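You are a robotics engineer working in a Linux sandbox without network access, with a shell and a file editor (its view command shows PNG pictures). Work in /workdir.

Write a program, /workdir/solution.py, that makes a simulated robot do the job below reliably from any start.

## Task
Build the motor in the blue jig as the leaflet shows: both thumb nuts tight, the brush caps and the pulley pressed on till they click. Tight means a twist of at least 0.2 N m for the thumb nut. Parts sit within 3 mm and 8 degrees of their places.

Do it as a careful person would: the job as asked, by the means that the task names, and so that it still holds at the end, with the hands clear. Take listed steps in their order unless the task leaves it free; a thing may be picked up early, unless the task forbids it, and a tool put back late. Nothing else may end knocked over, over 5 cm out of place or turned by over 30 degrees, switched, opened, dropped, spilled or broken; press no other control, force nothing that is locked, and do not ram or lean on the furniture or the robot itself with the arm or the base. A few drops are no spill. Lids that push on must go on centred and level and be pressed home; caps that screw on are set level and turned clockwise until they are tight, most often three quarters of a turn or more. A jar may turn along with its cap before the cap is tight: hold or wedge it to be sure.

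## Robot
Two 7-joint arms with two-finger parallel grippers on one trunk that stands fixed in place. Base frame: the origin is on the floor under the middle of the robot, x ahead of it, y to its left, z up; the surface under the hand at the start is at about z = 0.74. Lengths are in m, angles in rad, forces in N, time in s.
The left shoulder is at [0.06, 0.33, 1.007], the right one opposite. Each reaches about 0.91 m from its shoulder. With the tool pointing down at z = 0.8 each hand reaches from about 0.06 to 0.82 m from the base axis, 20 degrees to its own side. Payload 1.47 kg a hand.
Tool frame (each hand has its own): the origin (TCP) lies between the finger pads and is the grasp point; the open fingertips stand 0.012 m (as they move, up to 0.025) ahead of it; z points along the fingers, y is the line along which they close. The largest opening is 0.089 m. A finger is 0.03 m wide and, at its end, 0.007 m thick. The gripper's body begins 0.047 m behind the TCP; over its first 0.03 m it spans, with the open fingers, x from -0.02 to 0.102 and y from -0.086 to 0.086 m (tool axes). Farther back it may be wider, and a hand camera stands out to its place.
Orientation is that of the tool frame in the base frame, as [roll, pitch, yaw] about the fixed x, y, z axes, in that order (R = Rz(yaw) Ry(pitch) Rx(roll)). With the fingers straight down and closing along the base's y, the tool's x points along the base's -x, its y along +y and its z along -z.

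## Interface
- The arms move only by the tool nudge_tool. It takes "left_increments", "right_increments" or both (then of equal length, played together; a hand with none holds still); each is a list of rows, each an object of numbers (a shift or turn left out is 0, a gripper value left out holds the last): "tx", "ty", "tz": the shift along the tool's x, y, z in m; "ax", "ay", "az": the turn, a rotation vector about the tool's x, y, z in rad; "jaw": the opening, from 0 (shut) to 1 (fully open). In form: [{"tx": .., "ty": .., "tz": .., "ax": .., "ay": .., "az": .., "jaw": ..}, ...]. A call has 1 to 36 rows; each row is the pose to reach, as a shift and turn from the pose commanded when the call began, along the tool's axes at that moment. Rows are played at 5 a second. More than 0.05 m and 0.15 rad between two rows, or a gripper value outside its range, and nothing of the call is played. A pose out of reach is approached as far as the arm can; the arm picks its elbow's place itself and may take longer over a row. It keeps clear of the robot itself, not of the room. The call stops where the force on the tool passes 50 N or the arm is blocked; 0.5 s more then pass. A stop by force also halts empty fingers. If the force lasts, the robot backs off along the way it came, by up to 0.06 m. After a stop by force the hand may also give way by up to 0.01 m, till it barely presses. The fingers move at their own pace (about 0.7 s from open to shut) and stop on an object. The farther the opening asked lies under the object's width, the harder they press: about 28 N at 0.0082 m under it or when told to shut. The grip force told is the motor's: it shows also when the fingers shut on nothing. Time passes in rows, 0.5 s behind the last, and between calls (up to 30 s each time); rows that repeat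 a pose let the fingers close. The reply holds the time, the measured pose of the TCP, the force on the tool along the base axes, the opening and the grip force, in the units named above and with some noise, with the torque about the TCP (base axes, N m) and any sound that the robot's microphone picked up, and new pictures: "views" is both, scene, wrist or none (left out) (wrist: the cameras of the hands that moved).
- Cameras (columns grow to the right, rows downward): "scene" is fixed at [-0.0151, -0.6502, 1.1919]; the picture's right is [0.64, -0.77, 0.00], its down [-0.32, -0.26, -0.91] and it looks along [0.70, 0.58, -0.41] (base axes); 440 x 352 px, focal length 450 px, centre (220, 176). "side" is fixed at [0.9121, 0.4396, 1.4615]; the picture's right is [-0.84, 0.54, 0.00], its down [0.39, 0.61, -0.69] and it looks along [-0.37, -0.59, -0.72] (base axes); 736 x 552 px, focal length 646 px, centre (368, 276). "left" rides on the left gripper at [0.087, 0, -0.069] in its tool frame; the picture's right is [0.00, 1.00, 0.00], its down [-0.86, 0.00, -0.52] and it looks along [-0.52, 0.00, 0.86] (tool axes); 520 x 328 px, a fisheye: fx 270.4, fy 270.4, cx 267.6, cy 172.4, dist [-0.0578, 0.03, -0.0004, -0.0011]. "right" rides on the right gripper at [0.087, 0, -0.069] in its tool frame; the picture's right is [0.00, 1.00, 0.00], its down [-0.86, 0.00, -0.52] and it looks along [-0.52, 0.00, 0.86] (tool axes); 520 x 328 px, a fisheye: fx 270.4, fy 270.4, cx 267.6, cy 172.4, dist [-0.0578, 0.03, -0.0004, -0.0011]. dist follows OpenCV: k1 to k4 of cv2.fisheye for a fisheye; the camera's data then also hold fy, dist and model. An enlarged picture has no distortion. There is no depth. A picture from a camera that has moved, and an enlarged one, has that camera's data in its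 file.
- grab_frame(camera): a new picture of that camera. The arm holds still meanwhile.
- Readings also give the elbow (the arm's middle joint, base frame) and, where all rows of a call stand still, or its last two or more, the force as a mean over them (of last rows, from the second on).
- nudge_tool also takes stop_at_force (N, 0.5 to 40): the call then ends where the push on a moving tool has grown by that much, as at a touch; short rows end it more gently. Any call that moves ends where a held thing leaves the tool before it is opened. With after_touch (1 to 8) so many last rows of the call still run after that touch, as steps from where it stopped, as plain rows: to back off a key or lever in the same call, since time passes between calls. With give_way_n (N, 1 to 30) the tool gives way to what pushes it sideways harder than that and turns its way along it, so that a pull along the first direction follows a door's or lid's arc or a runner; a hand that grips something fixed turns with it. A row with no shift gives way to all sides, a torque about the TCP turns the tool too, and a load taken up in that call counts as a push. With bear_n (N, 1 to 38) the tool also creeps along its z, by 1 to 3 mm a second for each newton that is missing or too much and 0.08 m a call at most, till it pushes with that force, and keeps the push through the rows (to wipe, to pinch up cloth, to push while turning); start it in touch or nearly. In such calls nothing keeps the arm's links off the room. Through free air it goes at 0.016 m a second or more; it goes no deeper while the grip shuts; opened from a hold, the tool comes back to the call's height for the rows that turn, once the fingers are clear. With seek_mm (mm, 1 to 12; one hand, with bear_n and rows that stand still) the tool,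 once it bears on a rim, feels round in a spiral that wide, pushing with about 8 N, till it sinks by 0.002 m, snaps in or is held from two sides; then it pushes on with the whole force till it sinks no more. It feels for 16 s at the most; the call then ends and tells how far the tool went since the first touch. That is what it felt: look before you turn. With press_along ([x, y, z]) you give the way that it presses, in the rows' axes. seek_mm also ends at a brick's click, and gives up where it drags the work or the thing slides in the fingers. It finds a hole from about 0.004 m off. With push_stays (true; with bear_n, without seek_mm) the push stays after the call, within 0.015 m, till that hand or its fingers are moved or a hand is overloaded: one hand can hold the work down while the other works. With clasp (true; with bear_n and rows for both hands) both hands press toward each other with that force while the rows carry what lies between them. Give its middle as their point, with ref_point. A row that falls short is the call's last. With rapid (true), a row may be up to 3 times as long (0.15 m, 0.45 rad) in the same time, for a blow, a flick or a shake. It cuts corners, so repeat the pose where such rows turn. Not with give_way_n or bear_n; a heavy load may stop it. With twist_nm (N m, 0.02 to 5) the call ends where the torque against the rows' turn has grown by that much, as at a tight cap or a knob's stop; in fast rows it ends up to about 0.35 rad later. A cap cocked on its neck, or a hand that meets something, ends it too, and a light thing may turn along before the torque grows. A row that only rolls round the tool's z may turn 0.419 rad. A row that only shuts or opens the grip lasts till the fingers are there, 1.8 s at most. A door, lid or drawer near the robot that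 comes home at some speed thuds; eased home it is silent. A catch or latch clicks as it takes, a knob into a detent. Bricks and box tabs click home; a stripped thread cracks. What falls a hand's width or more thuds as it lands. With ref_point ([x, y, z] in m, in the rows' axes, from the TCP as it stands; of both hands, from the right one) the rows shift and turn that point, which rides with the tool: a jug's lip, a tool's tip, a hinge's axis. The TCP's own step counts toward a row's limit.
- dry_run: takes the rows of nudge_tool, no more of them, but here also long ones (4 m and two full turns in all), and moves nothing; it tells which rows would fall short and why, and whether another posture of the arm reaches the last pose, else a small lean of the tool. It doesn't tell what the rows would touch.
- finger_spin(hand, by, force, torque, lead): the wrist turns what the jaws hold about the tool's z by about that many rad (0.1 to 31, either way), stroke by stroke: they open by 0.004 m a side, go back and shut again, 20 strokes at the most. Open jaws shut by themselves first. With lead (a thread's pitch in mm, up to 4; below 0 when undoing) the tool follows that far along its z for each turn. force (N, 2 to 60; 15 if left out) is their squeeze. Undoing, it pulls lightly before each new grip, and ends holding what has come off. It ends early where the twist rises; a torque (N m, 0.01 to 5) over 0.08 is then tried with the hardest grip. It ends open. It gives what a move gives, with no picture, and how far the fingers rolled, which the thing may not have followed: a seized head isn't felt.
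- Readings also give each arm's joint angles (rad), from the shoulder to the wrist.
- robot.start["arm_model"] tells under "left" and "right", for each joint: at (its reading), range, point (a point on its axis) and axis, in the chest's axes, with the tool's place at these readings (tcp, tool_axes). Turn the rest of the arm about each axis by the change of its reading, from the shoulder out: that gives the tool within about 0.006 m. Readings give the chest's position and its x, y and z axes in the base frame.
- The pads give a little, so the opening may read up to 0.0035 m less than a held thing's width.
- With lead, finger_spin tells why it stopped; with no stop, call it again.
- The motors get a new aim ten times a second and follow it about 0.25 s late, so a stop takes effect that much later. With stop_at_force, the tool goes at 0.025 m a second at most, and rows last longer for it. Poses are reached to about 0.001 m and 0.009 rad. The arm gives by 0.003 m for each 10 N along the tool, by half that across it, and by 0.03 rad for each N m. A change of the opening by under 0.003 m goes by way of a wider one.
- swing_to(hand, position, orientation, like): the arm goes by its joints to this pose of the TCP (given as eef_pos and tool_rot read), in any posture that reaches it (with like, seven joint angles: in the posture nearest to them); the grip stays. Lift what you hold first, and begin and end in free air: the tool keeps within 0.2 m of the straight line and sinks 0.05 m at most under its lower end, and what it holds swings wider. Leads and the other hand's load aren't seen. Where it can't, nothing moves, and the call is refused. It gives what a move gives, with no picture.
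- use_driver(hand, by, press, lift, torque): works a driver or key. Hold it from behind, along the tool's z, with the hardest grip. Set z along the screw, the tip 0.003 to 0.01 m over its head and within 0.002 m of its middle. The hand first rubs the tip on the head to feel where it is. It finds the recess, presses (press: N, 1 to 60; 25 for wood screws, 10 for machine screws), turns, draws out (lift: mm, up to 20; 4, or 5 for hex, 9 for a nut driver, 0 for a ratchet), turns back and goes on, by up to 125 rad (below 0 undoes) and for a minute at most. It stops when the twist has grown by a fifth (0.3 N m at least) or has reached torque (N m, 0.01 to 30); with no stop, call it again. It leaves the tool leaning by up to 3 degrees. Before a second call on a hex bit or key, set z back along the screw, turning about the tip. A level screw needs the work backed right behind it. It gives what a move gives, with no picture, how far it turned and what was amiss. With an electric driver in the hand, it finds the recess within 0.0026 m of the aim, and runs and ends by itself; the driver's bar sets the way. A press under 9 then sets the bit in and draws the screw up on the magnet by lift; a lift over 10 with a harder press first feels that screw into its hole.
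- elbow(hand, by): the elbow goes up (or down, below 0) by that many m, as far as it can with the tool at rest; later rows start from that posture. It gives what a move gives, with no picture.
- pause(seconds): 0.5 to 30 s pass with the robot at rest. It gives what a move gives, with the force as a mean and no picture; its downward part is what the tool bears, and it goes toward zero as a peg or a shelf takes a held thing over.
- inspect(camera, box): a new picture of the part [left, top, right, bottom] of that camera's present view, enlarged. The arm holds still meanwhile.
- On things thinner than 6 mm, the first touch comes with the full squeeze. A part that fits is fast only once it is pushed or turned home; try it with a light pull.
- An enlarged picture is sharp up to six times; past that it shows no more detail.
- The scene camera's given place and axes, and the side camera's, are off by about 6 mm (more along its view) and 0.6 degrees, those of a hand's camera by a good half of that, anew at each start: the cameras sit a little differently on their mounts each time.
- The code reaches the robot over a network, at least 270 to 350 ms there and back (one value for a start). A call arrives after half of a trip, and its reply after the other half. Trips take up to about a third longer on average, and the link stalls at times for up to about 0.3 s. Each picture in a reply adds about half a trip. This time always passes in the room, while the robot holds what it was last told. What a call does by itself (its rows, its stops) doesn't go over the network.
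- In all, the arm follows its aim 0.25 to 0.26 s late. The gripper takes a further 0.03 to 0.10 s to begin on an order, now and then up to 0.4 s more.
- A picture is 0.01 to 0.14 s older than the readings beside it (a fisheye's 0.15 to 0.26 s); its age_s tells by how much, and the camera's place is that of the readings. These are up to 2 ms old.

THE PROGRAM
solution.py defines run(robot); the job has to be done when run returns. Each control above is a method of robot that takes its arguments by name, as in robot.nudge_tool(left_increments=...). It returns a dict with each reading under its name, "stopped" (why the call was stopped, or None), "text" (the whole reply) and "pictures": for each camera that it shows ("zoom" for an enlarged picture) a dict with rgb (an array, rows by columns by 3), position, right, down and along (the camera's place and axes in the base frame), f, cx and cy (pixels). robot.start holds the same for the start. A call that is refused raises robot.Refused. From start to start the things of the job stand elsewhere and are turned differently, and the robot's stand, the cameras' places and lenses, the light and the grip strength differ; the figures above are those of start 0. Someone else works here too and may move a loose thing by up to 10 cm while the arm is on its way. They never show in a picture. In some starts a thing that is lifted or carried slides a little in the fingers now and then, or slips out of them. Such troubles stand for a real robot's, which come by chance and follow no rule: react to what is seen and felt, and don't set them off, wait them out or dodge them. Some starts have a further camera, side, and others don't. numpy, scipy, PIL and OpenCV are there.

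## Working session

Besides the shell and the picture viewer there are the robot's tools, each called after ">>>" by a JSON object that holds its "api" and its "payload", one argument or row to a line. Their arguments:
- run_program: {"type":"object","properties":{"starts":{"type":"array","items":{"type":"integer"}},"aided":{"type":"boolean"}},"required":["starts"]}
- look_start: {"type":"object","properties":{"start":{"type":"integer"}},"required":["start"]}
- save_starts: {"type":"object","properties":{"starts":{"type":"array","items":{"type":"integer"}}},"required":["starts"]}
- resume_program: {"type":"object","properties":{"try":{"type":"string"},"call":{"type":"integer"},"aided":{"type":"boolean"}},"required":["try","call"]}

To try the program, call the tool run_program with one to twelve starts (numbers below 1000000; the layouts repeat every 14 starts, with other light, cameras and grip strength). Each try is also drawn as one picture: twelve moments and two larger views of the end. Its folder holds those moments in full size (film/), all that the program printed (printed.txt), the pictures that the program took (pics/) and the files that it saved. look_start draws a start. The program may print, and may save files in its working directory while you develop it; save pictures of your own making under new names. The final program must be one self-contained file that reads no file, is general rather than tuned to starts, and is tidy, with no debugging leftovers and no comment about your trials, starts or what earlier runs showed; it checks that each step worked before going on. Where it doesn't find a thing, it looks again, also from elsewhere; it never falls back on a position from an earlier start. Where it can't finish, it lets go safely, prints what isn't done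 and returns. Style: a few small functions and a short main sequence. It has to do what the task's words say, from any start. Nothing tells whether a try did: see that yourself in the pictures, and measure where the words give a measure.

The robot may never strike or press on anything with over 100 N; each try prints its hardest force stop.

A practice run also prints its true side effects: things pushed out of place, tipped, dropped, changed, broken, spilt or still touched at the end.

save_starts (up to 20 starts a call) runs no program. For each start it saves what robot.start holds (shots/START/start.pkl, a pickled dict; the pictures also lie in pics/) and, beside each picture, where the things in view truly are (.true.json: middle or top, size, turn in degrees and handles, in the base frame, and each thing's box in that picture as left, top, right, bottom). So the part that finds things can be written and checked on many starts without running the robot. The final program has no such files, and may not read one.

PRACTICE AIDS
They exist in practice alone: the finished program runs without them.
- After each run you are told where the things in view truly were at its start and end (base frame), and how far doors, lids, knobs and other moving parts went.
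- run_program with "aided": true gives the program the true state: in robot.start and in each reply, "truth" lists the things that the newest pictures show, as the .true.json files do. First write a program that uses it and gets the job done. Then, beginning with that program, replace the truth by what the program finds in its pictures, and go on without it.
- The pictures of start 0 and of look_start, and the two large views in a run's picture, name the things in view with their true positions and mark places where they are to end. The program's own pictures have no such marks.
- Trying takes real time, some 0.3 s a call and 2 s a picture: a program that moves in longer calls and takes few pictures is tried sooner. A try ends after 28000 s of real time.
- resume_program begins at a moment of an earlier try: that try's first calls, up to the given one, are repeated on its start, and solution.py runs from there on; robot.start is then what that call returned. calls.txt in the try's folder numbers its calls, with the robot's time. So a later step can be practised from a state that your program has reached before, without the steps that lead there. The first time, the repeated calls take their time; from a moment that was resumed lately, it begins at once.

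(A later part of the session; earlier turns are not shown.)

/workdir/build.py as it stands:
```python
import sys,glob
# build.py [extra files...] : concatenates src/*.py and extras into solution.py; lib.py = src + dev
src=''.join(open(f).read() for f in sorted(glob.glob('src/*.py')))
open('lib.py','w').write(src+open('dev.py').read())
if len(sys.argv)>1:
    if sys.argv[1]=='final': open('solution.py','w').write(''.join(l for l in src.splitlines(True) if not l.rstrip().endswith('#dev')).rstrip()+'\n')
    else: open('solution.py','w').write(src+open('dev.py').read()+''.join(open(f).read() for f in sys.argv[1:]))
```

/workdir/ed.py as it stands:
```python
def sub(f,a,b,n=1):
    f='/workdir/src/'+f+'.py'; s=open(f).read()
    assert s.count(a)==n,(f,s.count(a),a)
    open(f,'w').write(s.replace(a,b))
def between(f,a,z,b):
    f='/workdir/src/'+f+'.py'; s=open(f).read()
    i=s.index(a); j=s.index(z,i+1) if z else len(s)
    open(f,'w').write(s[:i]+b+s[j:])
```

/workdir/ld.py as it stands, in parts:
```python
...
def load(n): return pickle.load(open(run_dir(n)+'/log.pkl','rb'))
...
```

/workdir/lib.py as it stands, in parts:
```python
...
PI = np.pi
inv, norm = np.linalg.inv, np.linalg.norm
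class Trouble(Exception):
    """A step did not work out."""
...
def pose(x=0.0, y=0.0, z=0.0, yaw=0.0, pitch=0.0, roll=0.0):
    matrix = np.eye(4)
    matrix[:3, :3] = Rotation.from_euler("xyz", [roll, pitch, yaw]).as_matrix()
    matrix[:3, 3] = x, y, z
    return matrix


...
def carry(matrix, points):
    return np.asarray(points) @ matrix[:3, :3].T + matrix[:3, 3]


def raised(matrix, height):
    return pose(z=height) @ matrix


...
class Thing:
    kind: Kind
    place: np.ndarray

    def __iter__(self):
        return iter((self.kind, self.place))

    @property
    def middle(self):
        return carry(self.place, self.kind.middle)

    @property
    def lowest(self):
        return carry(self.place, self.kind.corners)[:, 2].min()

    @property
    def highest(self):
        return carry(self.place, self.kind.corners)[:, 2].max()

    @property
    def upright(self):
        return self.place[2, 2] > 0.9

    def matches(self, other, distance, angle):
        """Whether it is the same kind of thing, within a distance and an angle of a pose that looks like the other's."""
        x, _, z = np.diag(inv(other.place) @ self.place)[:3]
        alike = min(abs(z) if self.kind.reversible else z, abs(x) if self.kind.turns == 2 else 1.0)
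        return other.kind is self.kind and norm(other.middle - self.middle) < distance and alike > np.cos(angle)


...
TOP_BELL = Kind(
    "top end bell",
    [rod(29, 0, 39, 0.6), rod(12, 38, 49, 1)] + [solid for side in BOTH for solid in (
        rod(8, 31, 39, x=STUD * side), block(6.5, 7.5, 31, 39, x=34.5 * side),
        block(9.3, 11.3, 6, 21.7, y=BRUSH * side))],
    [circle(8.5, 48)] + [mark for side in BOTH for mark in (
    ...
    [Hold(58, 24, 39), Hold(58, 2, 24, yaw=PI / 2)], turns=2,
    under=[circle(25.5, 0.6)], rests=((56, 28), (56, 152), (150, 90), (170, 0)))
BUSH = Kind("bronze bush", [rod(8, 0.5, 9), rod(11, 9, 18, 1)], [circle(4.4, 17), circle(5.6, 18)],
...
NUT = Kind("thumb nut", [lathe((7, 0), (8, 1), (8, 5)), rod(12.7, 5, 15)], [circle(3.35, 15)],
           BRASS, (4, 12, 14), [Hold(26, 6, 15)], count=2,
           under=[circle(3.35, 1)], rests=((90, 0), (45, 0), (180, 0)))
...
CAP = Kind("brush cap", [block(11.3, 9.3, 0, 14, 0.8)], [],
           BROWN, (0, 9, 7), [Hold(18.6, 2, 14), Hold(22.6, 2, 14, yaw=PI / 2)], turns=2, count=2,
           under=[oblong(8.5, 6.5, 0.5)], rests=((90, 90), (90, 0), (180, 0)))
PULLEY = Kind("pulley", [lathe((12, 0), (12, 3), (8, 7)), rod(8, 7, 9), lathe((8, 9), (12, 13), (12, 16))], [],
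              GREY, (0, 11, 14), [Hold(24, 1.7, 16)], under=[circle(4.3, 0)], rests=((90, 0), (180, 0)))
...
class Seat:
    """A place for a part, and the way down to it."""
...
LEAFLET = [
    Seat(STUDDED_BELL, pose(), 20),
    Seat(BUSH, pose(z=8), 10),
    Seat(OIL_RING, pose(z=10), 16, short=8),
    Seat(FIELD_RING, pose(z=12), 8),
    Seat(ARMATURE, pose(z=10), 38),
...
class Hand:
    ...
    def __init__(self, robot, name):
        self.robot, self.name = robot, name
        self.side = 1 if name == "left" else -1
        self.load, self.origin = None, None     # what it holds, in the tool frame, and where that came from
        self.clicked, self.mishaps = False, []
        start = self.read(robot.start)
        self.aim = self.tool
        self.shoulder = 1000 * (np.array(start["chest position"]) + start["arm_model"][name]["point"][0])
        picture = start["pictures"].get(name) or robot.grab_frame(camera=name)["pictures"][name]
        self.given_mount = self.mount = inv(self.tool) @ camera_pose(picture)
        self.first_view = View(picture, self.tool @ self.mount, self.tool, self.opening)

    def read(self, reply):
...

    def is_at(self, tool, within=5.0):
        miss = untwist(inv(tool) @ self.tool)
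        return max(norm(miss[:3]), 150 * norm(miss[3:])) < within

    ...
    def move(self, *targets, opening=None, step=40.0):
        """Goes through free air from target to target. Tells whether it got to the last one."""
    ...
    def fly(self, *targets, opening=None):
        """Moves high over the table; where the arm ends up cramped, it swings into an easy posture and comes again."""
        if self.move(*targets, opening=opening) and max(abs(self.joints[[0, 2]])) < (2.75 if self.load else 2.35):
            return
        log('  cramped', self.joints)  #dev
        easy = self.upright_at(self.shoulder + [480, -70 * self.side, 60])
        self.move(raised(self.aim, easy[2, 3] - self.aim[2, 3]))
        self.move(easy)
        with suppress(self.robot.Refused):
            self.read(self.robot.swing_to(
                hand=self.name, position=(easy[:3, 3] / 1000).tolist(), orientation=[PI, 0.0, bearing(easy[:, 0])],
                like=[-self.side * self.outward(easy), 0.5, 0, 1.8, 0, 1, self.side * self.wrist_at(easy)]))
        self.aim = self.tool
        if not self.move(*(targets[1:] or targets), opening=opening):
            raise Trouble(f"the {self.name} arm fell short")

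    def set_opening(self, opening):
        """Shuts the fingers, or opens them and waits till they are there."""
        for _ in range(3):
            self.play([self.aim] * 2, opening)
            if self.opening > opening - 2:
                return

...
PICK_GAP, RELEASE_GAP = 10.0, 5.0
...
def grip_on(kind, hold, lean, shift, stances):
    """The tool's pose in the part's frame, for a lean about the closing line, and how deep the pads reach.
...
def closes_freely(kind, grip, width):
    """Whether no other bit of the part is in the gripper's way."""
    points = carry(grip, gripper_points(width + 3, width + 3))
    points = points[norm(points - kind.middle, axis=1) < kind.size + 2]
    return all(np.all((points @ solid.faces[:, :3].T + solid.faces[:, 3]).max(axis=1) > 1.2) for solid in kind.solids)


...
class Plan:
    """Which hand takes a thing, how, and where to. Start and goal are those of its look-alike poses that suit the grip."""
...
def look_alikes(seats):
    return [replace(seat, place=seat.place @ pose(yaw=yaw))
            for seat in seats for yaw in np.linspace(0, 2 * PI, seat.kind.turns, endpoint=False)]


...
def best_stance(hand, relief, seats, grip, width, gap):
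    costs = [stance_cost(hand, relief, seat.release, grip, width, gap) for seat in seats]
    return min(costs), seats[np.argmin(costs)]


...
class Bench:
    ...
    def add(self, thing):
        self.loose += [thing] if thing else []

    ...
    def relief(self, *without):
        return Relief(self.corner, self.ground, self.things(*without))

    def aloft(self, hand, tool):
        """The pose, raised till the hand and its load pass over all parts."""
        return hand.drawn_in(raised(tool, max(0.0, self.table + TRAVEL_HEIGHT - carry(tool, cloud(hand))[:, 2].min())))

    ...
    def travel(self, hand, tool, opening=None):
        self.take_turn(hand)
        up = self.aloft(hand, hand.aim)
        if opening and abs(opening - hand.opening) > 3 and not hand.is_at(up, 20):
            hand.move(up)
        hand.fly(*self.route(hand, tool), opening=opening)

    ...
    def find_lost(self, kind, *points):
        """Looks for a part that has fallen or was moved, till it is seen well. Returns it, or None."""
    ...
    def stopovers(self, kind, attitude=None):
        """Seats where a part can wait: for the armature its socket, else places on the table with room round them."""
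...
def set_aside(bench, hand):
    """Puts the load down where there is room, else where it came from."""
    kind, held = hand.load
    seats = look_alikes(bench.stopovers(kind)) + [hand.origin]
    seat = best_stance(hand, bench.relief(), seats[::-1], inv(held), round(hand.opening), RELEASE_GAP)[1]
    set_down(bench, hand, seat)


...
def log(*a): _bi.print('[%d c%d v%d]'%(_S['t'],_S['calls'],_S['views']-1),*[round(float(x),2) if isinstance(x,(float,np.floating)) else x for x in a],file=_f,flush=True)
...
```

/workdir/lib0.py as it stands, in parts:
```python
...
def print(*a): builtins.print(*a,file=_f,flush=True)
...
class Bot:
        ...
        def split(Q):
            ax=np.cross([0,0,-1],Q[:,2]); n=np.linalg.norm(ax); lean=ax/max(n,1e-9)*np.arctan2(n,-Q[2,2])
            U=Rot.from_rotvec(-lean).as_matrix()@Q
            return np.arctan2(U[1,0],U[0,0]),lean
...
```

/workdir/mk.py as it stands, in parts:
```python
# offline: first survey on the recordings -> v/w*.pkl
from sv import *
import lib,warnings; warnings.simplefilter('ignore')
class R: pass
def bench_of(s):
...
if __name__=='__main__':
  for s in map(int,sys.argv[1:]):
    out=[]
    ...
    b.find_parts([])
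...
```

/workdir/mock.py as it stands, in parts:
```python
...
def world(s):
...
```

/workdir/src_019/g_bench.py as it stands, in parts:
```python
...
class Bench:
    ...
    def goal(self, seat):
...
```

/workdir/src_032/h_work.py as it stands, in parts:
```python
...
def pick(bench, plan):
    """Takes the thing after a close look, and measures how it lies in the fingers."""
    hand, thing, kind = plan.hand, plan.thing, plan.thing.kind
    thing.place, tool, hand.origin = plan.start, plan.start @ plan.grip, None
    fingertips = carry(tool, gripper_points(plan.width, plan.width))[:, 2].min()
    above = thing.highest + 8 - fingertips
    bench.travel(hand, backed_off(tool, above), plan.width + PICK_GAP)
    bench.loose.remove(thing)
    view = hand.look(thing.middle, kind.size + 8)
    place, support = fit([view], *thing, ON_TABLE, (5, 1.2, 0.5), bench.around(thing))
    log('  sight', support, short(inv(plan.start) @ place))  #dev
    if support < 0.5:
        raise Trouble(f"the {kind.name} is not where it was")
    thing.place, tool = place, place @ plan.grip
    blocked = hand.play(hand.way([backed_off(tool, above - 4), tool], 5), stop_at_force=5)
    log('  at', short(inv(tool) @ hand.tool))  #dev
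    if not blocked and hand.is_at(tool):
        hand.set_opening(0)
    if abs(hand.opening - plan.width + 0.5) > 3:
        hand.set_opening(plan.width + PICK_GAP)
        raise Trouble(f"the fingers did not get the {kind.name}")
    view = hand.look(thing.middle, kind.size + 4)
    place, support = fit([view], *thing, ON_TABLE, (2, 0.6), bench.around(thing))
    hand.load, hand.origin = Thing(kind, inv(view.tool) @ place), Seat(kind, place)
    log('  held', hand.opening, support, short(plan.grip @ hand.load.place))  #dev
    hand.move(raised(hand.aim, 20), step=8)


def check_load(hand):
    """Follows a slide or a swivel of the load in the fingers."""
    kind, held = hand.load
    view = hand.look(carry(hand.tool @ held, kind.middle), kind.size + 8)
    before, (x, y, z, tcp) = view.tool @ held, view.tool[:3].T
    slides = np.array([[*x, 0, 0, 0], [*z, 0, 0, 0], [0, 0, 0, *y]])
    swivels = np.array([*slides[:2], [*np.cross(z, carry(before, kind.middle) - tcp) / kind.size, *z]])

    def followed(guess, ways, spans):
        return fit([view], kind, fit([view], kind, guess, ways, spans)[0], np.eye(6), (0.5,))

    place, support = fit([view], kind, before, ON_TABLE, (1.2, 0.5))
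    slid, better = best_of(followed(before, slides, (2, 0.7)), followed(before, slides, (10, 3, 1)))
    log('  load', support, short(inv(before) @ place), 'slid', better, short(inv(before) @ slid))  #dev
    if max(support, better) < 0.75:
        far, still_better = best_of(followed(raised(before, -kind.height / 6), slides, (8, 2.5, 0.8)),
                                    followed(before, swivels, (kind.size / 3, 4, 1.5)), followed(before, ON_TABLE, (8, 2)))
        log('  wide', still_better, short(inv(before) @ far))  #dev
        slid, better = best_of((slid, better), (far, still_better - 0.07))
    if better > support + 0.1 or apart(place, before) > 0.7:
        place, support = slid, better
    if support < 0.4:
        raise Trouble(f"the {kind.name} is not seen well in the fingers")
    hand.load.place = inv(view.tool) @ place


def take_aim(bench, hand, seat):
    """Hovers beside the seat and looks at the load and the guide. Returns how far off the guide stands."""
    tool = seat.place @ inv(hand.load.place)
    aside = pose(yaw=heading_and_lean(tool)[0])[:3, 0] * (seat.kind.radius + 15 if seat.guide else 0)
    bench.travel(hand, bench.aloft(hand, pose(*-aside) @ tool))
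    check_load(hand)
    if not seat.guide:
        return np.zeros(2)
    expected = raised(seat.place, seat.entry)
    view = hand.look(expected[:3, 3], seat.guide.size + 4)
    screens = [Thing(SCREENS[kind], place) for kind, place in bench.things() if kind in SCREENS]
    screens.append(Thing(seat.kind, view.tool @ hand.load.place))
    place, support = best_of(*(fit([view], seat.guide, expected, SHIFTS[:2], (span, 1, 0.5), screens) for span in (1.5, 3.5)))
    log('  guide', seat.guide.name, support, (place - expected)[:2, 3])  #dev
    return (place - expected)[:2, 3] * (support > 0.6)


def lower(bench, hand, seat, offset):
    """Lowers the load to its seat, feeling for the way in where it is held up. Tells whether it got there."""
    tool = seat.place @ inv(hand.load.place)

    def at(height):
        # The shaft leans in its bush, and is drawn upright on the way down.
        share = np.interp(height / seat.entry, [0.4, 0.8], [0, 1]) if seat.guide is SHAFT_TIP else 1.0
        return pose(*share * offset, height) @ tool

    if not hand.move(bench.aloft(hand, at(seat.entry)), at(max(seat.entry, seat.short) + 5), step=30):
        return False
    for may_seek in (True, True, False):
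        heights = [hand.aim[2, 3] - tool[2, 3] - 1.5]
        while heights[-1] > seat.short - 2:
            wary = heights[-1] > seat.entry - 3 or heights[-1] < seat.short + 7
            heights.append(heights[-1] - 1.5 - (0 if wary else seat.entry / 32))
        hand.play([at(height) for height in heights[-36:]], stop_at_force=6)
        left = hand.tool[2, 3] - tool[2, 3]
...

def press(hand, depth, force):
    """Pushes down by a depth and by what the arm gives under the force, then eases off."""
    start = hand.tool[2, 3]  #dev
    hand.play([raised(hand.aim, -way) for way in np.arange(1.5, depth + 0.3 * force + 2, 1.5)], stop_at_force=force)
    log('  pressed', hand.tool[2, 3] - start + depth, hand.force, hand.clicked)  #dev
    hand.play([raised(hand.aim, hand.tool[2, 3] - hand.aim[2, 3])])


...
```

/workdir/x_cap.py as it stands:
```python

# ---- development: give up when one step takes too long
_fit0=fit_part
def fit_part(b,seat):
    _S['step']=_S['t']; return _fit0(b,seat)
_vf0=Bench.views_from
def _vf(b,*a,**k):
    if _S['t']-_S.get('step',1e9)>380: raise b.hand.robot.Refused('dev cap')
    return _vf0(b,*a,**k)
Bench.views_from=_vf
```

View /workdir/v/a.png

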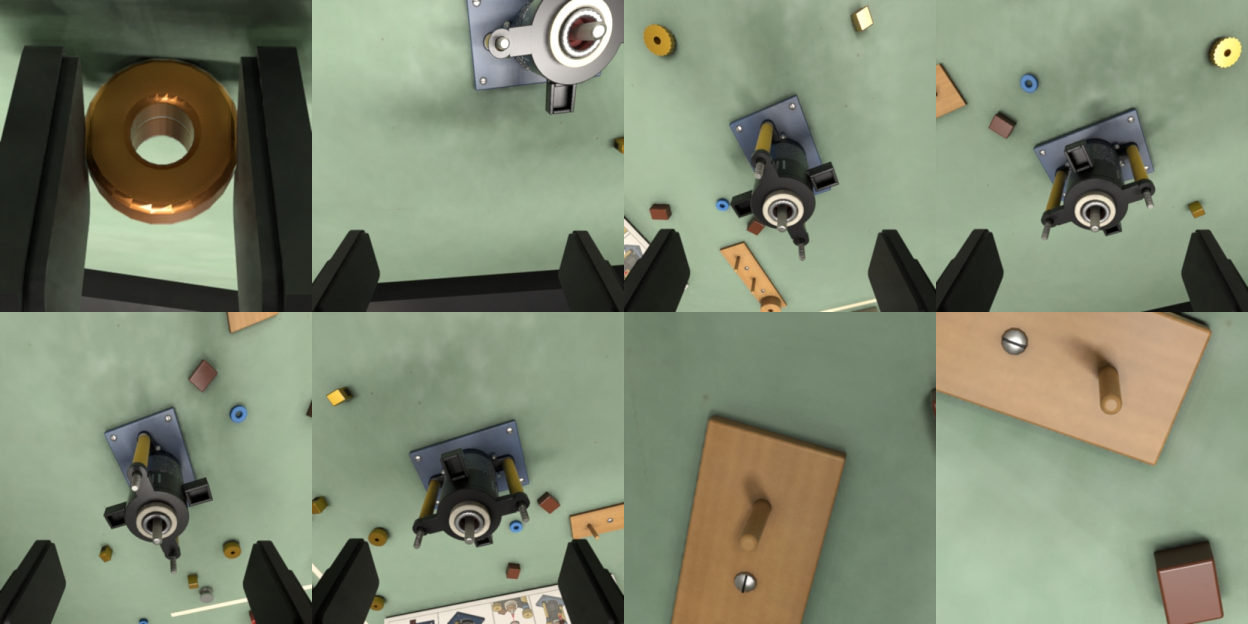

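```bash
cd /workdir && python3 - <<'EOF'
from ed import *
sub('d_hand','max(abs(self.joints[[0, 2]])) < (2.75 if self.load else 2.35):','not self.cramped:')
sub('d_hand','''    def is_at(self''','''    @property
    def cramped(self):
        """Whether a shoulder joint is near its end; an empty hand keeps some of its range for the next load."""
        return max(abs(self.joints[[0, 2]])) > 2.75 or (self.joints[0] > 2.35 and not self.load)

    def is_at(self''')
sub('d_hand','''        self.clicked, self.mishaps = False, []
''','''        self.sunk = 0.0                         # how much deeper into the fingers that has slid
        self.clicked, self.mishaps = False, []
''')
sub('h_work','hand.load, hand.origin = Thing(kind, inv(view.tool) @ place), Seat(kind, place)','hand.load, hand.origin, hand.sunk = Thing(kind, inv(view.tool) @ place), Seat(kind, place), 0.0')
sub('h_work','''    hand.load.place = inv(view.tool) @ place

''','''    hand.load.place = inv(view.tool) @ place
    hand.sunk += (carry(place, kind.middle) - carry(before, kind.middle))[2]

''')
sub('h_work','''    tool = seat.place @ inv(hand.load.place)

    def at(''','''    tool, short = seat.place @ inv(hand.load.place), seat.short
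    if not (seat.in_motor and seat.kind in (NUT, CAP, PULLEY)):
        short = min(short + max(0.0, hand.sunk - 1), (seat.entry or np.inf) - 4)

    def at(''')
s=open('src/h_work.py').read()
a=s.index('    if not hand.move(bench.aloft(hand, at(seat.entry))'); b=s.index('def press(')
s=s[:a]+s[a:b].replace('seat.short','short')+s[b:]
open('src/h_work.py','w').write(s)
EOF
sed -i 's/>380/>900/' x_cap.py; grep -n "def lower" -A36 src/h_work.py; grep -h "wide\| load " runs/03[12]*/out.txt | python3 -c "
import sys,re
for l in sys.stdin:
    m=re.search(r'(slid|wide) ([\d.]+) \[(.*)\]',l); v=[float(x) for x in m[3].split()]
    if float(m[2])>.7 and max(map(abs,v[:3]))>2.5: print(m[1],m[2],v)
"
```

```text
139:def lower(bench, hand, seat, offset):
140-    """Lowers the load to its seat, feeling for the way in where it is held up. Tells whether it got there."""
141-    tool, short = seat.place @ inv(hand.load.place), seat.short
142-    if not (seat.in_motor and seat.kind in (NUT, CAP, PULLEY)):
143-        short = min(short + max(0.0, hand.sunk - 1), (seat.entry or np.inf) - 4)
144-
145-    def at(height):
146-        # The shaft leans in its bush, and is drawn upright on the way down.
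147-        share = np.interp(height / seat.entry, [0.4, 0.8], [0, 1]) if seat.guide is SHAFT_TIP else 1.0
148-        return pose(*share * offset, height) @ tool
149-
150-    if not hand.move(bench.aloft(hand, at(seat.entry)), at(max(seat.entry, short) + 5), step=30):
151-        return False
152-    for may_seek in (True, True, False):
153-        heights = [hand.aim[2, 3] - tool[2, 3] - 1.5]
154-        while heights[-1] > short - 2:
155-            wary = heights[-1] > seat.entry - 3 or heights[-1] < short + 7
156-            heights.append(heights[-1] - 1.5 - (0 if wary else seat.entry / 32))
157-        hand.play([at(height) for height in heights[-36:]], stop_at_force=6)
158-        left = hand.tool[2, 3] - tool[2, 3]
159-        log('  down', left, (hand.tool - at(left))[:2, 3], hand.force)  #dev
160-        if left < short + 1.5 or not seat.entry:
161-            return True
162-        if may_seek:
163-            hand.play([hand.aim] * 3, bear_n=12, seek_mm=3, press_along=(-hand.aim[2, :3]).tolist())
164-            log('  seek', hand.tool[2, 3] - tool[2, 3], hand.force)  #dev
165-            beside_stud = seat.guide is STUD_TIP and apart(hand.tool, at(left)) > 4.5
166-            if beside_stud or hand.tool[2, 3] - tool[2, 3] > left - 1.5:
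167-                return False
168-            hand.play([at(hand.tool[2, 3] - tool[2, 3])] * 2)
169-    return False
170-
171-
172-def press(hand, depth, force):
173-    """Pushes down by a depth and by what the arm gives under the force, then eases off."""
174-    start = hand.tool[2, 3]  #dev
175-    hand.play([raised(hand.aim, -way) for way in np.arange(1.5, depth + 0.3 * force + 2, 1.5)], stop_at_force=force)
slid 0.84 [-2.63, -0.22, -3.48, -0.23, 0.68, 0.0]
slid 0.92 [3.4, 0.23, 2.98, 0.46, -3.43, -0.72]
slid 0.93 [3.17, -0.03, 2.66, -0.47, -3.15, -0.11]
slid 0.8 [-1.63, -0.36, -3.45, -0.2, -0.13, -0.0]
slid 0.85 [-0.45, 0.24, -2.64, 1.32, 0.76, 0.02]
slid 0.93 [3.11, -0.18, 2.67, 0.09, -3.02, -0.08]
slid 0.83 [0.53, 0.42, -2.72, 0.19, 0.27, 0.01]
slid 0.84 [-2.6, -0.06, -1.24, -0.13, 2.72, 0.04]
slid 0.81 [3.72, 0.1, -1.81, 0.07, -2.83, -0.04]
slid 0.93 [3.24, 0.53, 2.67, 0.16, -2.56, -0.26]
slid 0.97 [-0.89, 0.01, -3.09, 0.06, 0.63, 0.0]
slid 0.88 [-3.42, 0.05, -0.55, 0.23, 0.07, 0.61]
slid 1.0 [-0.1, 0.07, -4.53, 0.35, 0.46, 0.01]
slid 0.93 [-7.01, 0.44, -9.79, 0.3, -7.93, -0.14]
slid 0.99 [4.26, 0.33, -0.01, 0.93, -14.84, -0.44]
slid 0.82 [-1.9, -0.46, -3.19, -0.36, 0.3, -0.0]
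slid 0.93 [3.0, -0.17, 2.44, 0.35, -2.92, -0.16]
slid 0.85 [-2.65, -0.74, -3.56, -0.51, 0.69, -0.01]
slid 0.86 [-3.39, -1.1, -1.42, -0.85, 1.27, -0.03]
wide 0.82 [-3.82, -1.53, -16.43, -1.08, 1.5, -0.06]
slid 0.87 [0.84, 0.07, -2.8, 0.02, -1.14, 0.0]
slid 0.9 [3.79, -0.16, 2.84, 0.48, -2.53, -0.14]
slid 0.86 [-3.63, 0.18, -2.98, 0.46, 2.8, -0.26]
slid 0.92 [3.23, 0.42, 2.63, -0.26, -2.99, 0.11]
wide 0.83 [-0.81, 0.56, -23.96, 0.35, 0.03, -0.0]
slid 0.83 [-2.51, 0.02, -3.94, -0.02, 0.22, 0.0]
wide 0.95 [0.48, 0.08, 5.35, 0.09, 0.1, 0.0]
slid 0.97 [-0.08, -0.0, 2.77, 0.01, 0.08, 0.0]
slid 0.99 [0.05, -0.01, -7.06, -0.12, -0.29, 0.0]
slid 0.85 [0.43, -0.01, -2.58, 0.04, -3.21, -0.05]
slid 0.77 [-0.89, 0.12, -3.4, 0.08, 2.07, -0.01]
slid 0.94 [3.09, -0.18, 2.46, 0.36, -2.37, -0.18]
```

```bash
cd /workdir && python3 build.py; cat x_drop.py; ls -t *.py | head -30 | tr '\n' ' '; grep -l toppled *.py | tr '\n' ' '; cat t9.py | head -30
```

```text
# ---- development: some parts are let go on the way
_STEPS=20; _P=[0.3]*20; _ROWS=42
_run0,_pick0=run,pick
def run(robot):
    global pick
    rng=np.random.default_rng(int(robot.start['pictures']['scene']['rgb'].sum())); D=dict(left=None,done=set())
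    del LEAFLET[_STEPS:]; drop=rng.random(20)<_P
    def pick(b,p):
        D['left']=None; n=len(b.built)
        if drop[n] and n not in D['done'] and p.goal.in_motor and p.thing.upright:
            D['done'].add(n); D.update(left=int(rng.integers(2,_ROWS)),w=p.width,calls=0,hand=p.hand)
        _pick0(b,p)
    class R:
        start,Refused=robot.start,robot.Refused
        def __getattr__(s,n): return getattr(robot,n)
        def nudge_tool(s,**k):
            key=[q for q in k if q.endswith('increments')][0]; rows=k[key]
            if D['left'] is not None and D['hand'].load:
                D['calls']+=1
                if D['left']<len(rows) or len(k)>1:
                    i=max(0,min(D['left'],len(rows)-2,32)) if len(k)==1 else 0; D['left']=None
                    k={key:rows[:i]+[dict(r,jaw=min(1,(D['w']+14)/88.7)) for r in rows[i:i+2]]+[dict(rows[i+1],jaw=0)]*2}
                    log('DROP row',i,'of',len(rows),'call',D['calls'])
                else: D['left']-=len(rows)
            return robot.nudge_tool(**k)
    _run0(R())
lib.py x_cap.py solution.py nw.py t.py x_nut.py x_nut0.py endv.py t9.py t11.py dev.py e3.py t10.py t7.py e2.py t8.py t6.py t5.py e1.py t4.py t3.py t2.py t1.py st.py ex.py x_body.py x_drop.py mock.py mk.py x_flip.py e3.py lib.py plant.py solution.py x_flip.py from ex import *
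V=views('runs/021_start55'); b=bench_of(0); restore(b,pickle.load(open('runs/021_start55/state98.pkl','rb')))
c=wide(b,V[16:36]); print([(round(float(m),2),*p[:2].round().tolist()) for m,p in c.spots(PULLEY.tone,*PULLEY.patch,30)])
i,j=np.unravel_index(norm(c.grid-(448,-312),axis=2).argmin(),c.grid.shape[:2]); print(c.layers(c.views,14)[:,i,j].round(2).tolist())
t=c.plane(14); tile([u8(128+t*[100,300,300])[::-1,::-1],u8(255*c.likeness(GREY,14))[::-1,::-1],u8(255*c.leaflets+100*c.strange())[::-1,::-1]],cols=3)
```

```bash
cd /workdir && cat plant.py; grep -h "TROUBLE.*slipped" runs/0{21,22,31,32}*/out.txt | sed 's/.*TROUBLE the //; s/ slipped.*//' | sort | uniq -c; for d in runs/0{21,22,31,32}*; do awk -v d=$d '/STEP/{n++} /TROUBLE.*slipped/{s=s" "n} END{if(s)printf "%s:%s; ",substr(d,6),s}' $d/out.txt; done
```

```text
# offline: righting plans for toppled parts in a recorded world
from mock import *
lib.log=lambda *a:None
s=int(sys.argv[1]); rng=np.random.default_rng(s)
for kind in [K[n] for n in K if any(a in n for a in sys.argv[2:])] or PARTS:
  for rest,att in zip(kind.rests,kind.toppled):
    b=world(s); stage=[q.kind for q in LEAFLET].index(kind); b.built=LEAFLET[:stage]
    for q in LEAFLET[:stage+1]: b.loose.remove([t for t in b.loose if t.kind is q.kind][0])
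    b.loose=[t for t in b.loose if not covers(b.jig,t.middle)]; rel=b.relief()
    while True:
        T=pose(rng.uniform(330,700),b.jig.place[1,3]+rng.uniform(-250,250),b.table,rng.uniform(0,7))@kind.resting(att)
        if rel.room(carry(raised(T,1),kind.corners)*[1,1,0]+[0,0,b.table+1])>=2: break
    b.loose.append(Thing(kind,T)); out=[]; t0=time.time()
    for _ in range(5):
        th=b.loose[-1]; seat=replace(LEAFLET[stage],place=b.motor@LEAFLET[stage].place)
        p=b.plan([th],[seat]) or plan_stopover(b,[th],seat)
        if not p: out.append('NONE'); break
        out.append('%s%.0f l%.0f>%s f%.0f'%(p.hand.name[0],p.cost,np.degrees(np.arccos(-(p.start@p.grip)[2,2])),'M' if p.goal.in_motor else round(np.degrees(np.arccos(np.clip(p.goal.place[2,2],-1,1)))),p.goal.short))
        if p.goal.in_motor: break
        b.loose[-1]=Thing(kind,p.goal.place)
    print(kind.name,rest,T[:2,3].round(),' | '.join(out),round(time.time()-t0),'s',flush=True)
      3 armature
     10 bronze bush
      2 brush cap
      4 brush cartridge
      1 field ring
      5 oil ring
      2 pulley
      4 stud sleeve
      1 studded end bell
      2 thick washer
      1 thrust collar
      8 thumb nut
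      1 top end bell
021_start46: 5 7; 021_start51: 2 9 14 21; 021_start52: 6; 021_start53: 3 10 16 17 18; 021_start54: 17; 021_start55: 3 10 11 24 28; 022_start63: 17 22; 022_start69: 21; 031_start72: 10 16; 031_start74: 1; 031_start76: 2; 031_start77: 9; 031_start79: 5 11 12; 031_start80: 4; 031_start81: 2 12 21 27; 032_start84: 2 11; 032_start85: 14 17; 032_start86: 11 14 16; 032_start89: 19; 032_start90: 12 16; 
```

```bash
cd /workdir && export OMP_NUM_THREADS=1; (timeout 570 python3 plant.py 3 > o1 2>&1 &); timeout 570 python3 plant.py 9 > o2 2>&1; sleep 5; cat o1; grep "NONE\|bell" o2
```

```text
studded end bell (104, 90) [ 724. -193.] r14 l74>M f0 0 s
studded end bell (92, 68) [420. 132.] r18 l64>M f0 0 s
studded end bell (92, 112) [417. 179.] r14 l64>M f0 0 s
top end bell (56, 28) [603. 112.] r8 l56>M f0 0 s
top end bell (56, 152) [393.  36.] r9 l56>M f0 0 s
top end bell (150, 90) [390.  89.] NONE 208 s
top end bell (170, 0) [ 466. -257.] NONE 260 s
field ring (90, 0) [393. 114.] r12 l70>M f0 0 s
stud sleeve (90, 0) [403. -36.] l8 l50>0 f0 | r2 l0>M f0 4 s
oil ring (90, 0) [ 539. -195.] r9 l30>0 f4 | l3 l0>M f8 2 s
thumb nut (90, 0) [383. -50.] l8 l30>0 f6 | r2 l0>M f6 2 s
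thumb nut (45, 0) [ 523. -188.] r5 l45>M f6 0 s
thumb nut (180, 0) [ 475. -121.] r10 l60>90 f7 | r8 l30>0 f6 | r2 l0>M f6 16 s
bronze bush (90, 0) [ 515. -243.] r2 l0>90 f0 | l8 l30>0 f2 | r2 l0>M f0 15 s
bronze bush (73, 0) [633. 106.] l4 l7>90 f0 | l7 l30>0 f2 | r2 l0>M f0 15 s
bronze bush (180, 0) [ 508. -124.] l14 l50>90 f10 | l8 l30>0 f2 | r2 l0>M f0 14 s
brush cartridge (90, 90) [ 545. -127.] r9 l60>0 f3 | r3 l0>M f0 3 s
brush cartridge (90, 0) [ 555. -243.] r8 l60>0 f2 | r3 l0>M f0 3 s
brush cartridge (180, 0) [474.  58.] l13 l60>90 f13 | l9 l60>0 f3 | r3 l0>M f0 10 s
brush cap (90, 90) [399. -41.] r12 l40>0 f13 | r6 l0>M f8 4 s
studded end bell (104, 90) [284. 138.] l9 l54>0 f0 | l1 l0>M f0 3 s
studded end bell (92, 68) [463.  70.] l13 l64>M f0 0 s
studded end bell (92, 112) [341. 189.] l10 l38>0 f0 | r1 l0>M f0 3 s
top end bell (56, 28) [ 600. -210.] r10 l26>0 f0 | l1 l0>M f0 1 s
top end bell (56, 152) [393. 159.] r8 l56>M f0 0 s
top end bell (150, 90) [ 622. -123.] NONE 261 s
top end bell (170, 0) [ 356. -245.] NONE 250 s
```

```bash
cd /workdir && export OMP_NUM_THREADS=1; python3 - <<'EOF'
from ed import *
sub('b_parts','(56, 152), (150, 90)','(56, 152), (60, 90), (150, 90)')
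EOF
python3 build.py; (timeout 570 python3 plant.py 3 "top end" > o1 2>&1 &); timeout 570 python3 plant.py 9 "top end" > o2 2>&1; sleep 5; cat o1 o2
```

```text
top end bell (56, 28) [ 346. -164.] r8 l56>M f0 0 s
top end bell (56, 152) [ 499. -197.] r8 l56>M f0 0 s
top end bell (60, 90) [391. -90.] l9 l10>0 f13 | r1 l0>M f0 5 s
top end bell (150, 90) [ 686. -141.] r6 l50>60 f0 | r9 l10>0 f13 | l1 l0>M f0 314 s
top end bell (56, 28) [662. -83.] r8 l56>M f0 0 s
top end bell (56, 152) [315. 159.] l8 l56>M f0 0 s
top end bell (60, 90) [449. 106.] l9 l10>0 f13 | l1 l0>M f0 6 s
top end bell (150, 90) [610. 242.] l8 l30>60 f0 | l9 l10>0 f13 | r1 l0>M f0 334 s
```

```bash
cd /workdir && export OMP_NUM_THREADS=1; python3 - <<'EOF'
from ed import *
sub('b_parts','((56, 28), (56, 152), (60, 90), (150, 90), (170, 0))','((60, 90), (150, 90), (56, 28), (56, 152), (170, 0))')
EOF
python3 build.py; cat x_flip.py; (timeout 570 python3 plant.py 3 "top end" pulley cap armature collar washer > o1 2>&1 &); timeout 570 python3 plant.py 9 "top end" pulley cap armature collar washer > o2 2>&1; sleep 5; cat o1 o2
```

```text
# ---- development: lay parts down and stand them up again
def run(robot):
    robot=Spy(robot); b=Bench(robot); b.find_jig(); b.find_parts(PARTS)
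    p=[t for t in b.loose if t.kind is STUDDED_BELL][0].middle[:2]
    jobs=[PULLEY,SLEEVE]
    for q,j in (((440,14),[STUDDED_BELL,BUSH]),((472,-158),[NUT,FIELD_RING]),((463,77),[CAP,CARTRIDGE])):
        if norm(p-q)<15: jobs=j
    G={}
    def lost(kind,point):
        ch=Chart(b.close_views(point),b.table,point[:2]-110,point[:2]+110); keep(b,kind,point)
        P=G['goal']; e=b.expected(ch,kind); a=carry(P,kind.centre); sp=ch.news(kind,round(a[2]-b.table),*e)
        hits=[fit_leaning(ch.views,kind,pose(*(s-a)[:2])@P,[]) for s in [a]+[s for _,s in sp[:1]]]
        Q,s=max(hits,key=lambda h:h[1]); log('  EXPECT',short(P),'got',s,short(Q),'tilt',np.degrees(np.arccos(np.clip(Q[2,2],-1,1))),'off',(carry(Q,kind.centre)-a))
        if s>.62: return Thing(kind,Q)
        s2,t=ch.fallen(kind,b.things(),*e); log('  FALLEN',s2,t and short(t.place))
        return t if s2>s else Thing(kind,Q)
    b.find_lost=lost
    for kind in jobs:
        th=min((t for t in b.loose if t.kind is kind),key=lambda t:t.middle[0])
        for att in [kind.toppled[0]]+([kind.toppled[-1],kind.toppled[0]] if kind.rests[-1][0]==180 else [])+[None]:
            try:
                plan=b.plan([th],b.stopovers(kind,att))
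                if not plan: log('NOPLAN',kind.name); break
                log('STEP',kind.name,plan.hand.name,plan.cost,'grip',short(plan.grip),'tilts',[round(np.degrees(np.arccos(-(T@plan.grip)[2,2]))) for T in (plan.start,plan.goal.place)],'fall',plan.goal.short)
                G['goal']=plan.goal.place; pick(b,plan); log('  weight',plan.hand.force,plan.hand.torque); set_down(b,plan.hand,plan.goal); th=b.loose[-1]
            except Trouble as t:
                log('TROUBLE',t)
                if b.hand.load: set_aside(b,b.hand)
                break
            except Exception: log(_tb.format_exc()); return
    clear_hands(b)
top end bell (60, 90) [ 345. -164.] r9 l10>0 f13 | l1 l0>M f0 5 s
top end bell (150, 90) [ 502. -204.] r5 l50>60 f0 | l9 l10>0 f13 | r1 l0>M f0 183 s
top end bell (56, 28) [390. -90.] l9 l32>M f0 0 s
top end bell (56, 152) [ 470. -229.] r8 l56>M f0 0 s
top end bell (170, 0) [439.  80.] r11 l70>60 f0 | r9 l10>0 f13 | l1 l0>M f0 162 s
brush cap (90, 90) [412. 127.] r11 l60>0 f12 | r5 l0>M f8 3 s
brush cap (90, 0) [590. 114.] l10 l60>0 f10 | r5 l0>M f8 4 s
brush cap (180, 0) [611. 144.] l11 l60>90 f9 | r11 l60>0 f12 | r5 l0>M f8 15 s
thrust collar (90, 0) [386.  50.] r12 l60>0 f13 | r2 l0>M f0 3 s
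thick washer (90, 0) [ 655. -155.] r12 l60>0 f13 | r2 lnan>M f0 2 s
pulley (90, 0) [476.   3.] l10 l40>0 f5 | r1 l0>M f2 2 s
pulley (180, 0) [397.  78.] r10 l60>90 f4 | r10 l40>0 f5 | r2 l0>M f2 13 s
armature (90, 0) [532. 107.] l9 l30>0 f0 | l3 l0>M f0 2 s
top end bell (60, 90) [662. -82.] r10 l10>0 f13 | l1 l0>M f0 4 s
top end bell (150, 90) [322. 164.] l5 l50>60 f0 | r9 l10>0 f13 | l1 l0>M f0 177 s
top end bell (56, 28) [448. 107.] l9 l56>M f0 0 s
top end bell (56, 152) [487.  63.] r8 l56>M f0 0 s
top end bell (170, 0) [ 620. -149.] r12 l51>60 f0 | l9 l10>0 f13 | r1 l0>M f0 195 s
brush cap (90, 90) [373. 231.] l12 l50>0 f10 | r6 l0>M f8 4 s
brush cap (90, 0) [416. -49.] r11 l60>0 f10 | l5 l0>M f8 4 s
brush cap (180, 0) [ 619. -205.] r15 l40>90 f12 | l11 l60>0 f12 | l5 l0>M f8 14 s
thrust collar (90, 0) [611. -88.] r12 l50>0 f13 | l2 l0>M f0 2 s
thick washer (90, 0) [393. 143.] r11 l60>0 f13 | r2 l0>M f0 3 s
pulley (90, 0) [ 623. -127.] r10 l40>0 f5 | l1 lnan>M f2 2 s
pulley (180, 0) [ 358. -241.] l10 l60>90 f4 | l10 l40>0 f5 | r2 l0>M f2 15 s
armature (90, 0) [ 291. -185.] r8 l20>M f0 0 s
```

```bash
cd /workdir && cat > x_toss.py <<'EOF'

# ---- development: the top bell is let fall upside down first
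_P=[0.22]*20; _P[8]=0
_fit1=fit_part
def toss(b):
    kind=TOP_BELL; th=[t for t in b.loose if t.kind is kind][0]; rel=b.relief(th); best=(np.inf,)
    tilt=np.radians(150+int(abs(th.middle[0]))%3*12)
    goals=[Seat(kind,raised(s.place,110)) for s in b.stopovers(kind,pose(pitch=tilt)@pose(yaw=PI/2))]
    for lean in np.radians([50,60,-50,-60]):
        g=grip_on(kind,kind.holds[1],lean,0,[pose()])[0]
        for h in b.hands:
            a,s=best_stance(h,rel,look_alikes([Seat(*th)]),g,58,PICK_GAP); G=[q for q in look_alikes(goals) if (q.place@g)[2,2]<0.45]
            if not G: continue
            c,e=best_stance(h,rel,G,g,58,5); c+=3*(e.place@g)[2,2]
            if a+c<best[0] and closes_freely(kind,g,58): best=(a+c,Plan(a+c,h,th,58,g,s.place,e))
    log('TOSS',best[0],np.degrees(tilt))
    if len(best)>1:
        p=best[1]; _pick0(b,p); b.travel(p.hand,p.goal.place@p.grip); p.hand.load=None; p.hand.set_opening(88)
        b.add(b.find_lost(kind,Thing(kind,p.goal.place).middle))
def fit_part(b,seat):
    if seat.kind is TOP_BELL:
        try: toss(b)
        except Trouble as t: log('TOSS failed',t); b.hand.load and set_aside(b,b.hand)
    return _fit1(b,seat)
EOF
cat > t.py <<'EOF'
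from mock import *
lib._pick0=lambda b,p:print(p.hand.name,short(p.start@p.grip),short(p.goal.place@p.grip)); exec(open('x_toss.py').read(),lib.__dict__)
for s in range(14):
    b=world(s); b.built=LEAFLET[:8]
    for q in b.built: b.loose.remove([t for t in b.loose if t.kind is q.kind][0])
    def stop(*a): raise Trouble()
    b.travel=stop; print(s,end=' ')
    try: lib.toss(b)
    except Trouble: pass
EOF
OMP_NUM_THREADS=1 python3 t.py | grep TOSS
```

```text
0 [0 c0 v-1] TOSS inf 150.0
1 [0 c0 v-1] TOSS inf 150.0
2 [0 c0 v-1] TOSS inf 162.0
3 [0 c0 v-1] TOSS inf 174.0
4 [0 c0 v-1] TOSS inf 174.0
5 [0 c0 v-1] TOSS inf 150.0
6 [0 c0 v-1] TOSS inf 174.0
7 [0 c0 v-1] TOSS inf 150.0
8 [0 c0 v-1] TOSS inf 150.0
9 [0 c0 v-1] TOSS inf 162.0
10 [0 c0 v-1] TOSS inf 162.0
11 [0 c0 v-1] TOSS inf 162.0
12 [0 c0 v-1] TOSS inf 174.0
13 [0 c0 v-1] TOSS inf 150.0
```

```bash
cd /workdir && sed -i 's/^            if a+c<best/            log(round(lean,1),a,c,closes_freely(kind,g,58))\n&/' x_toss.py && sed -i 's/range(14)/(0,3)/' t.py && OMP_NUM_THREADS=1 python3 t.py | cut -c10-
```

```text
-1] 0.9 inf 0.87 False
] 0.9 0.31 0.85 False
] 1.0 inf 0.45 False
] 1.0 0.3 0.32 False
] -0.9 inf 0.75 False
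] -0.9 inf 0.78 False
] -1.0 inf 0.23 False
] -1.0 inf 0.2 False
] TOSS inf 150.0
-1] 1.0 0.18 inf False
] 1.0 0.25 inf False
] -1.0 inf inf False
] -1.0 inf inf False
] TOSS inf 174.0
```

```bash
cd /workdir && ls && cat build.py && cat x_cap.py x_drop.py x_toss.py t.py
```

```text
build.py
cal0.py
cals.pkl
calt.py
dev.py
e1.py
e2.py
e3.py
ed.py
endv.py
ev.sh
ex.py
exam0.pkl
ld.py
lg.sh
lib.py
lib0.py
m0.pkl
meas.py
mk.py
mock.py
mont.py
mount0.pkl
nw.py
o1
o2
pics
plant.py
rect.py
runs
seats.py
shots
slips.sh
solution.py
src
src_012
src_017
src_019
src_021
src_022
src_031
src_032
src_old
st.py
start0
sv.py
t.py
t1.py
t10.py
t11.py
t2.py
t3.py
t4.py
t5.py
t6.py
t7.py
t8.py
t9.py
tr.py
v
wl.py
x_body.py
x_cap.py
x_drop.py
x_flip.py
x_mot.py
x_none.py
x_nut.py
x_nut0.py
x_survey.py
x_toss.py
import sys,glob
# build.py [extra files...] : concatenates src/*.py and extras into solution.py; lib.py = src + dev
src=''.join(open(f).read() for f in sorted(glob.glob('src/*.py')))
open('lib.py','w').write(src+open('dev.py').read())
if len(sys.argv)>1:
    if sys.argv[1]=='final': open('solution.py','w').write(''.join(l for l in src.splitlines(True) if not l.rstrip().endswith('#dev')).rstrip()+'\n')
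    else: open('solution.py','w').write(src+open('dev.py').read()+''.join(open(f).read() for f in sys.argv[1:]))

# ---- development: give up when one step takes too long
_fit0=fit_part
def fit_part(b,seat):
    _S['step']=_S['t']; return _fit0(b,seat)
_vf0=Bench.views_from
def _vf(b,*a,**k):
    if _S['t']-_S.get('step',1e9)>900: raise b.hand.robot.Refused('dev cap')
    return _vf0(b,*a,**k)
Bench.views_from=_vf

# ---- development: some parts are let go on the way
_STEPS=20; _P=[0.3]*20; _ROWS=42
_run0,_pick0=run,pick
def run(robot):
    global pick
    rng=np.random.default_rng(int(robot.start['pictures']['scene']['rgb'].sum())); D=dict(left=None,done=set())
    del LEAFLET[_STEPS:]; drop=rng.random(20)<_P
    def pick(b,p):
        D['left']=None; n=len(b.built)
        if drop[n] and n not in D['done'] and p.goal.in_motor and p.thing.upright:
            D['done'].add(n); D.update(left=int(rng.integers(2,_ROWS)),w=p.width,calls=0,hand=p.hand)
        _pick0(b,p)
    class R:
        start,Refused=robot.start,robot.Refused
        def __getattr__(s,n): return getattr(robot,n)
        def nudge_tool(s,**k):
            key=[q for q in k if q.endswith('increments')][0]; rows=k[key]
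            if D['left'] is not None and D['hand'].load:
                D['calls']+=1
                if D['left']<len(rows) or len(k)>1:
                    i=max(0,min(D['left'],len(rows)-2,32)) if len(k)==1 else 0; D['left']=None
                    k={key:rows[:i]+[dict(r,jaw=min(1,(D['w']+14)/88.7)) for r in rows[i:i+2]]+[dict(rows[i+1],jaw=0)]*2}
                    log('DROP row',i,'of',len(rows),'call',D['calls'])
                else: D['left']-=len(rows)
            return robot.nudge_tool(**k)
    _run0(R())

# ---- development: the top bell is let fall upside down first
_P=[0.22]*20; _P[8]=0
_fit1=fit_part
def toss(b):
    kind=TOP_BELL; th=[t for t in b.loose if t.kind is kind][0]; rel=b.relief(th); best=(np.inf,)
    tilt=np.radians(150+int(abs(th.middle[0]))%3*12)
    goals=[Seat(kind,raised(s.place,110)) for s in b.stopovers(kind,pose(pitch=tilt)@pose(yaw=PI/2))]
    for lean in np.radians([50,60,-50,-60]):
        g=grip_on(kind,kind.holds[1],lean,0,[pose()])[0]
        for h in b.hands:
            a,s=best_stance(h,rel,look_alikes([Seat(*th)]),g,58,PICK_GAP); G=[q for q in look_alikes(goals) if (q.place@g)[2,2]<0.45]
            if not G: continue
            c,e=best_stance(h,rel,G,g,58,5); c+=3*(e.place@g)[2,2]
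            log(round(lean,1),a,c,closes_freely(kind,g,58))
            if a+c<best[0] and closes_freely(kind,g,58): best=(a+c,Plan(a+c,h,th,58,g,s.place,e))
    log('TOSS',best[0],np.degrees(tilt))
    if len(best)>1:
        p=best[1]; _pick0(b,p); b.travel(p.hand,p.goal.place@p.grip); p.hand.load=None; p.hand.set_opening(88)
        b.add(b.find_lost(kind,Thing(kind,p.goal.place).middle))
def fit_part(b,seat):
    if seat.kind is TOP_BELL:
        try: toss(b)
        except Trouble as t: log('TOSS failed',t); b.hand.load and set_aside(b,b.hand)
    return _fit1(b,seat)
from mock import *
lib._pick0=lambda b,p:print(p.hand.name,short(p.start@p.grip),short(p.goal.place@p.grip)); exec(open('x_toss.py').read(),lib.__dict__)
for s in (0,3):
    b=world(s); b.built=LEAFLET[:8]
    for q in b.built: b.loose.remove([t for t in b.loose if t.kind is q.kind][0])
    def stop(*a): raise Trouble()
    b.travel=stop; print(s,end=' ')
    try: lib.toss(b)
    except Trouble: pass
```

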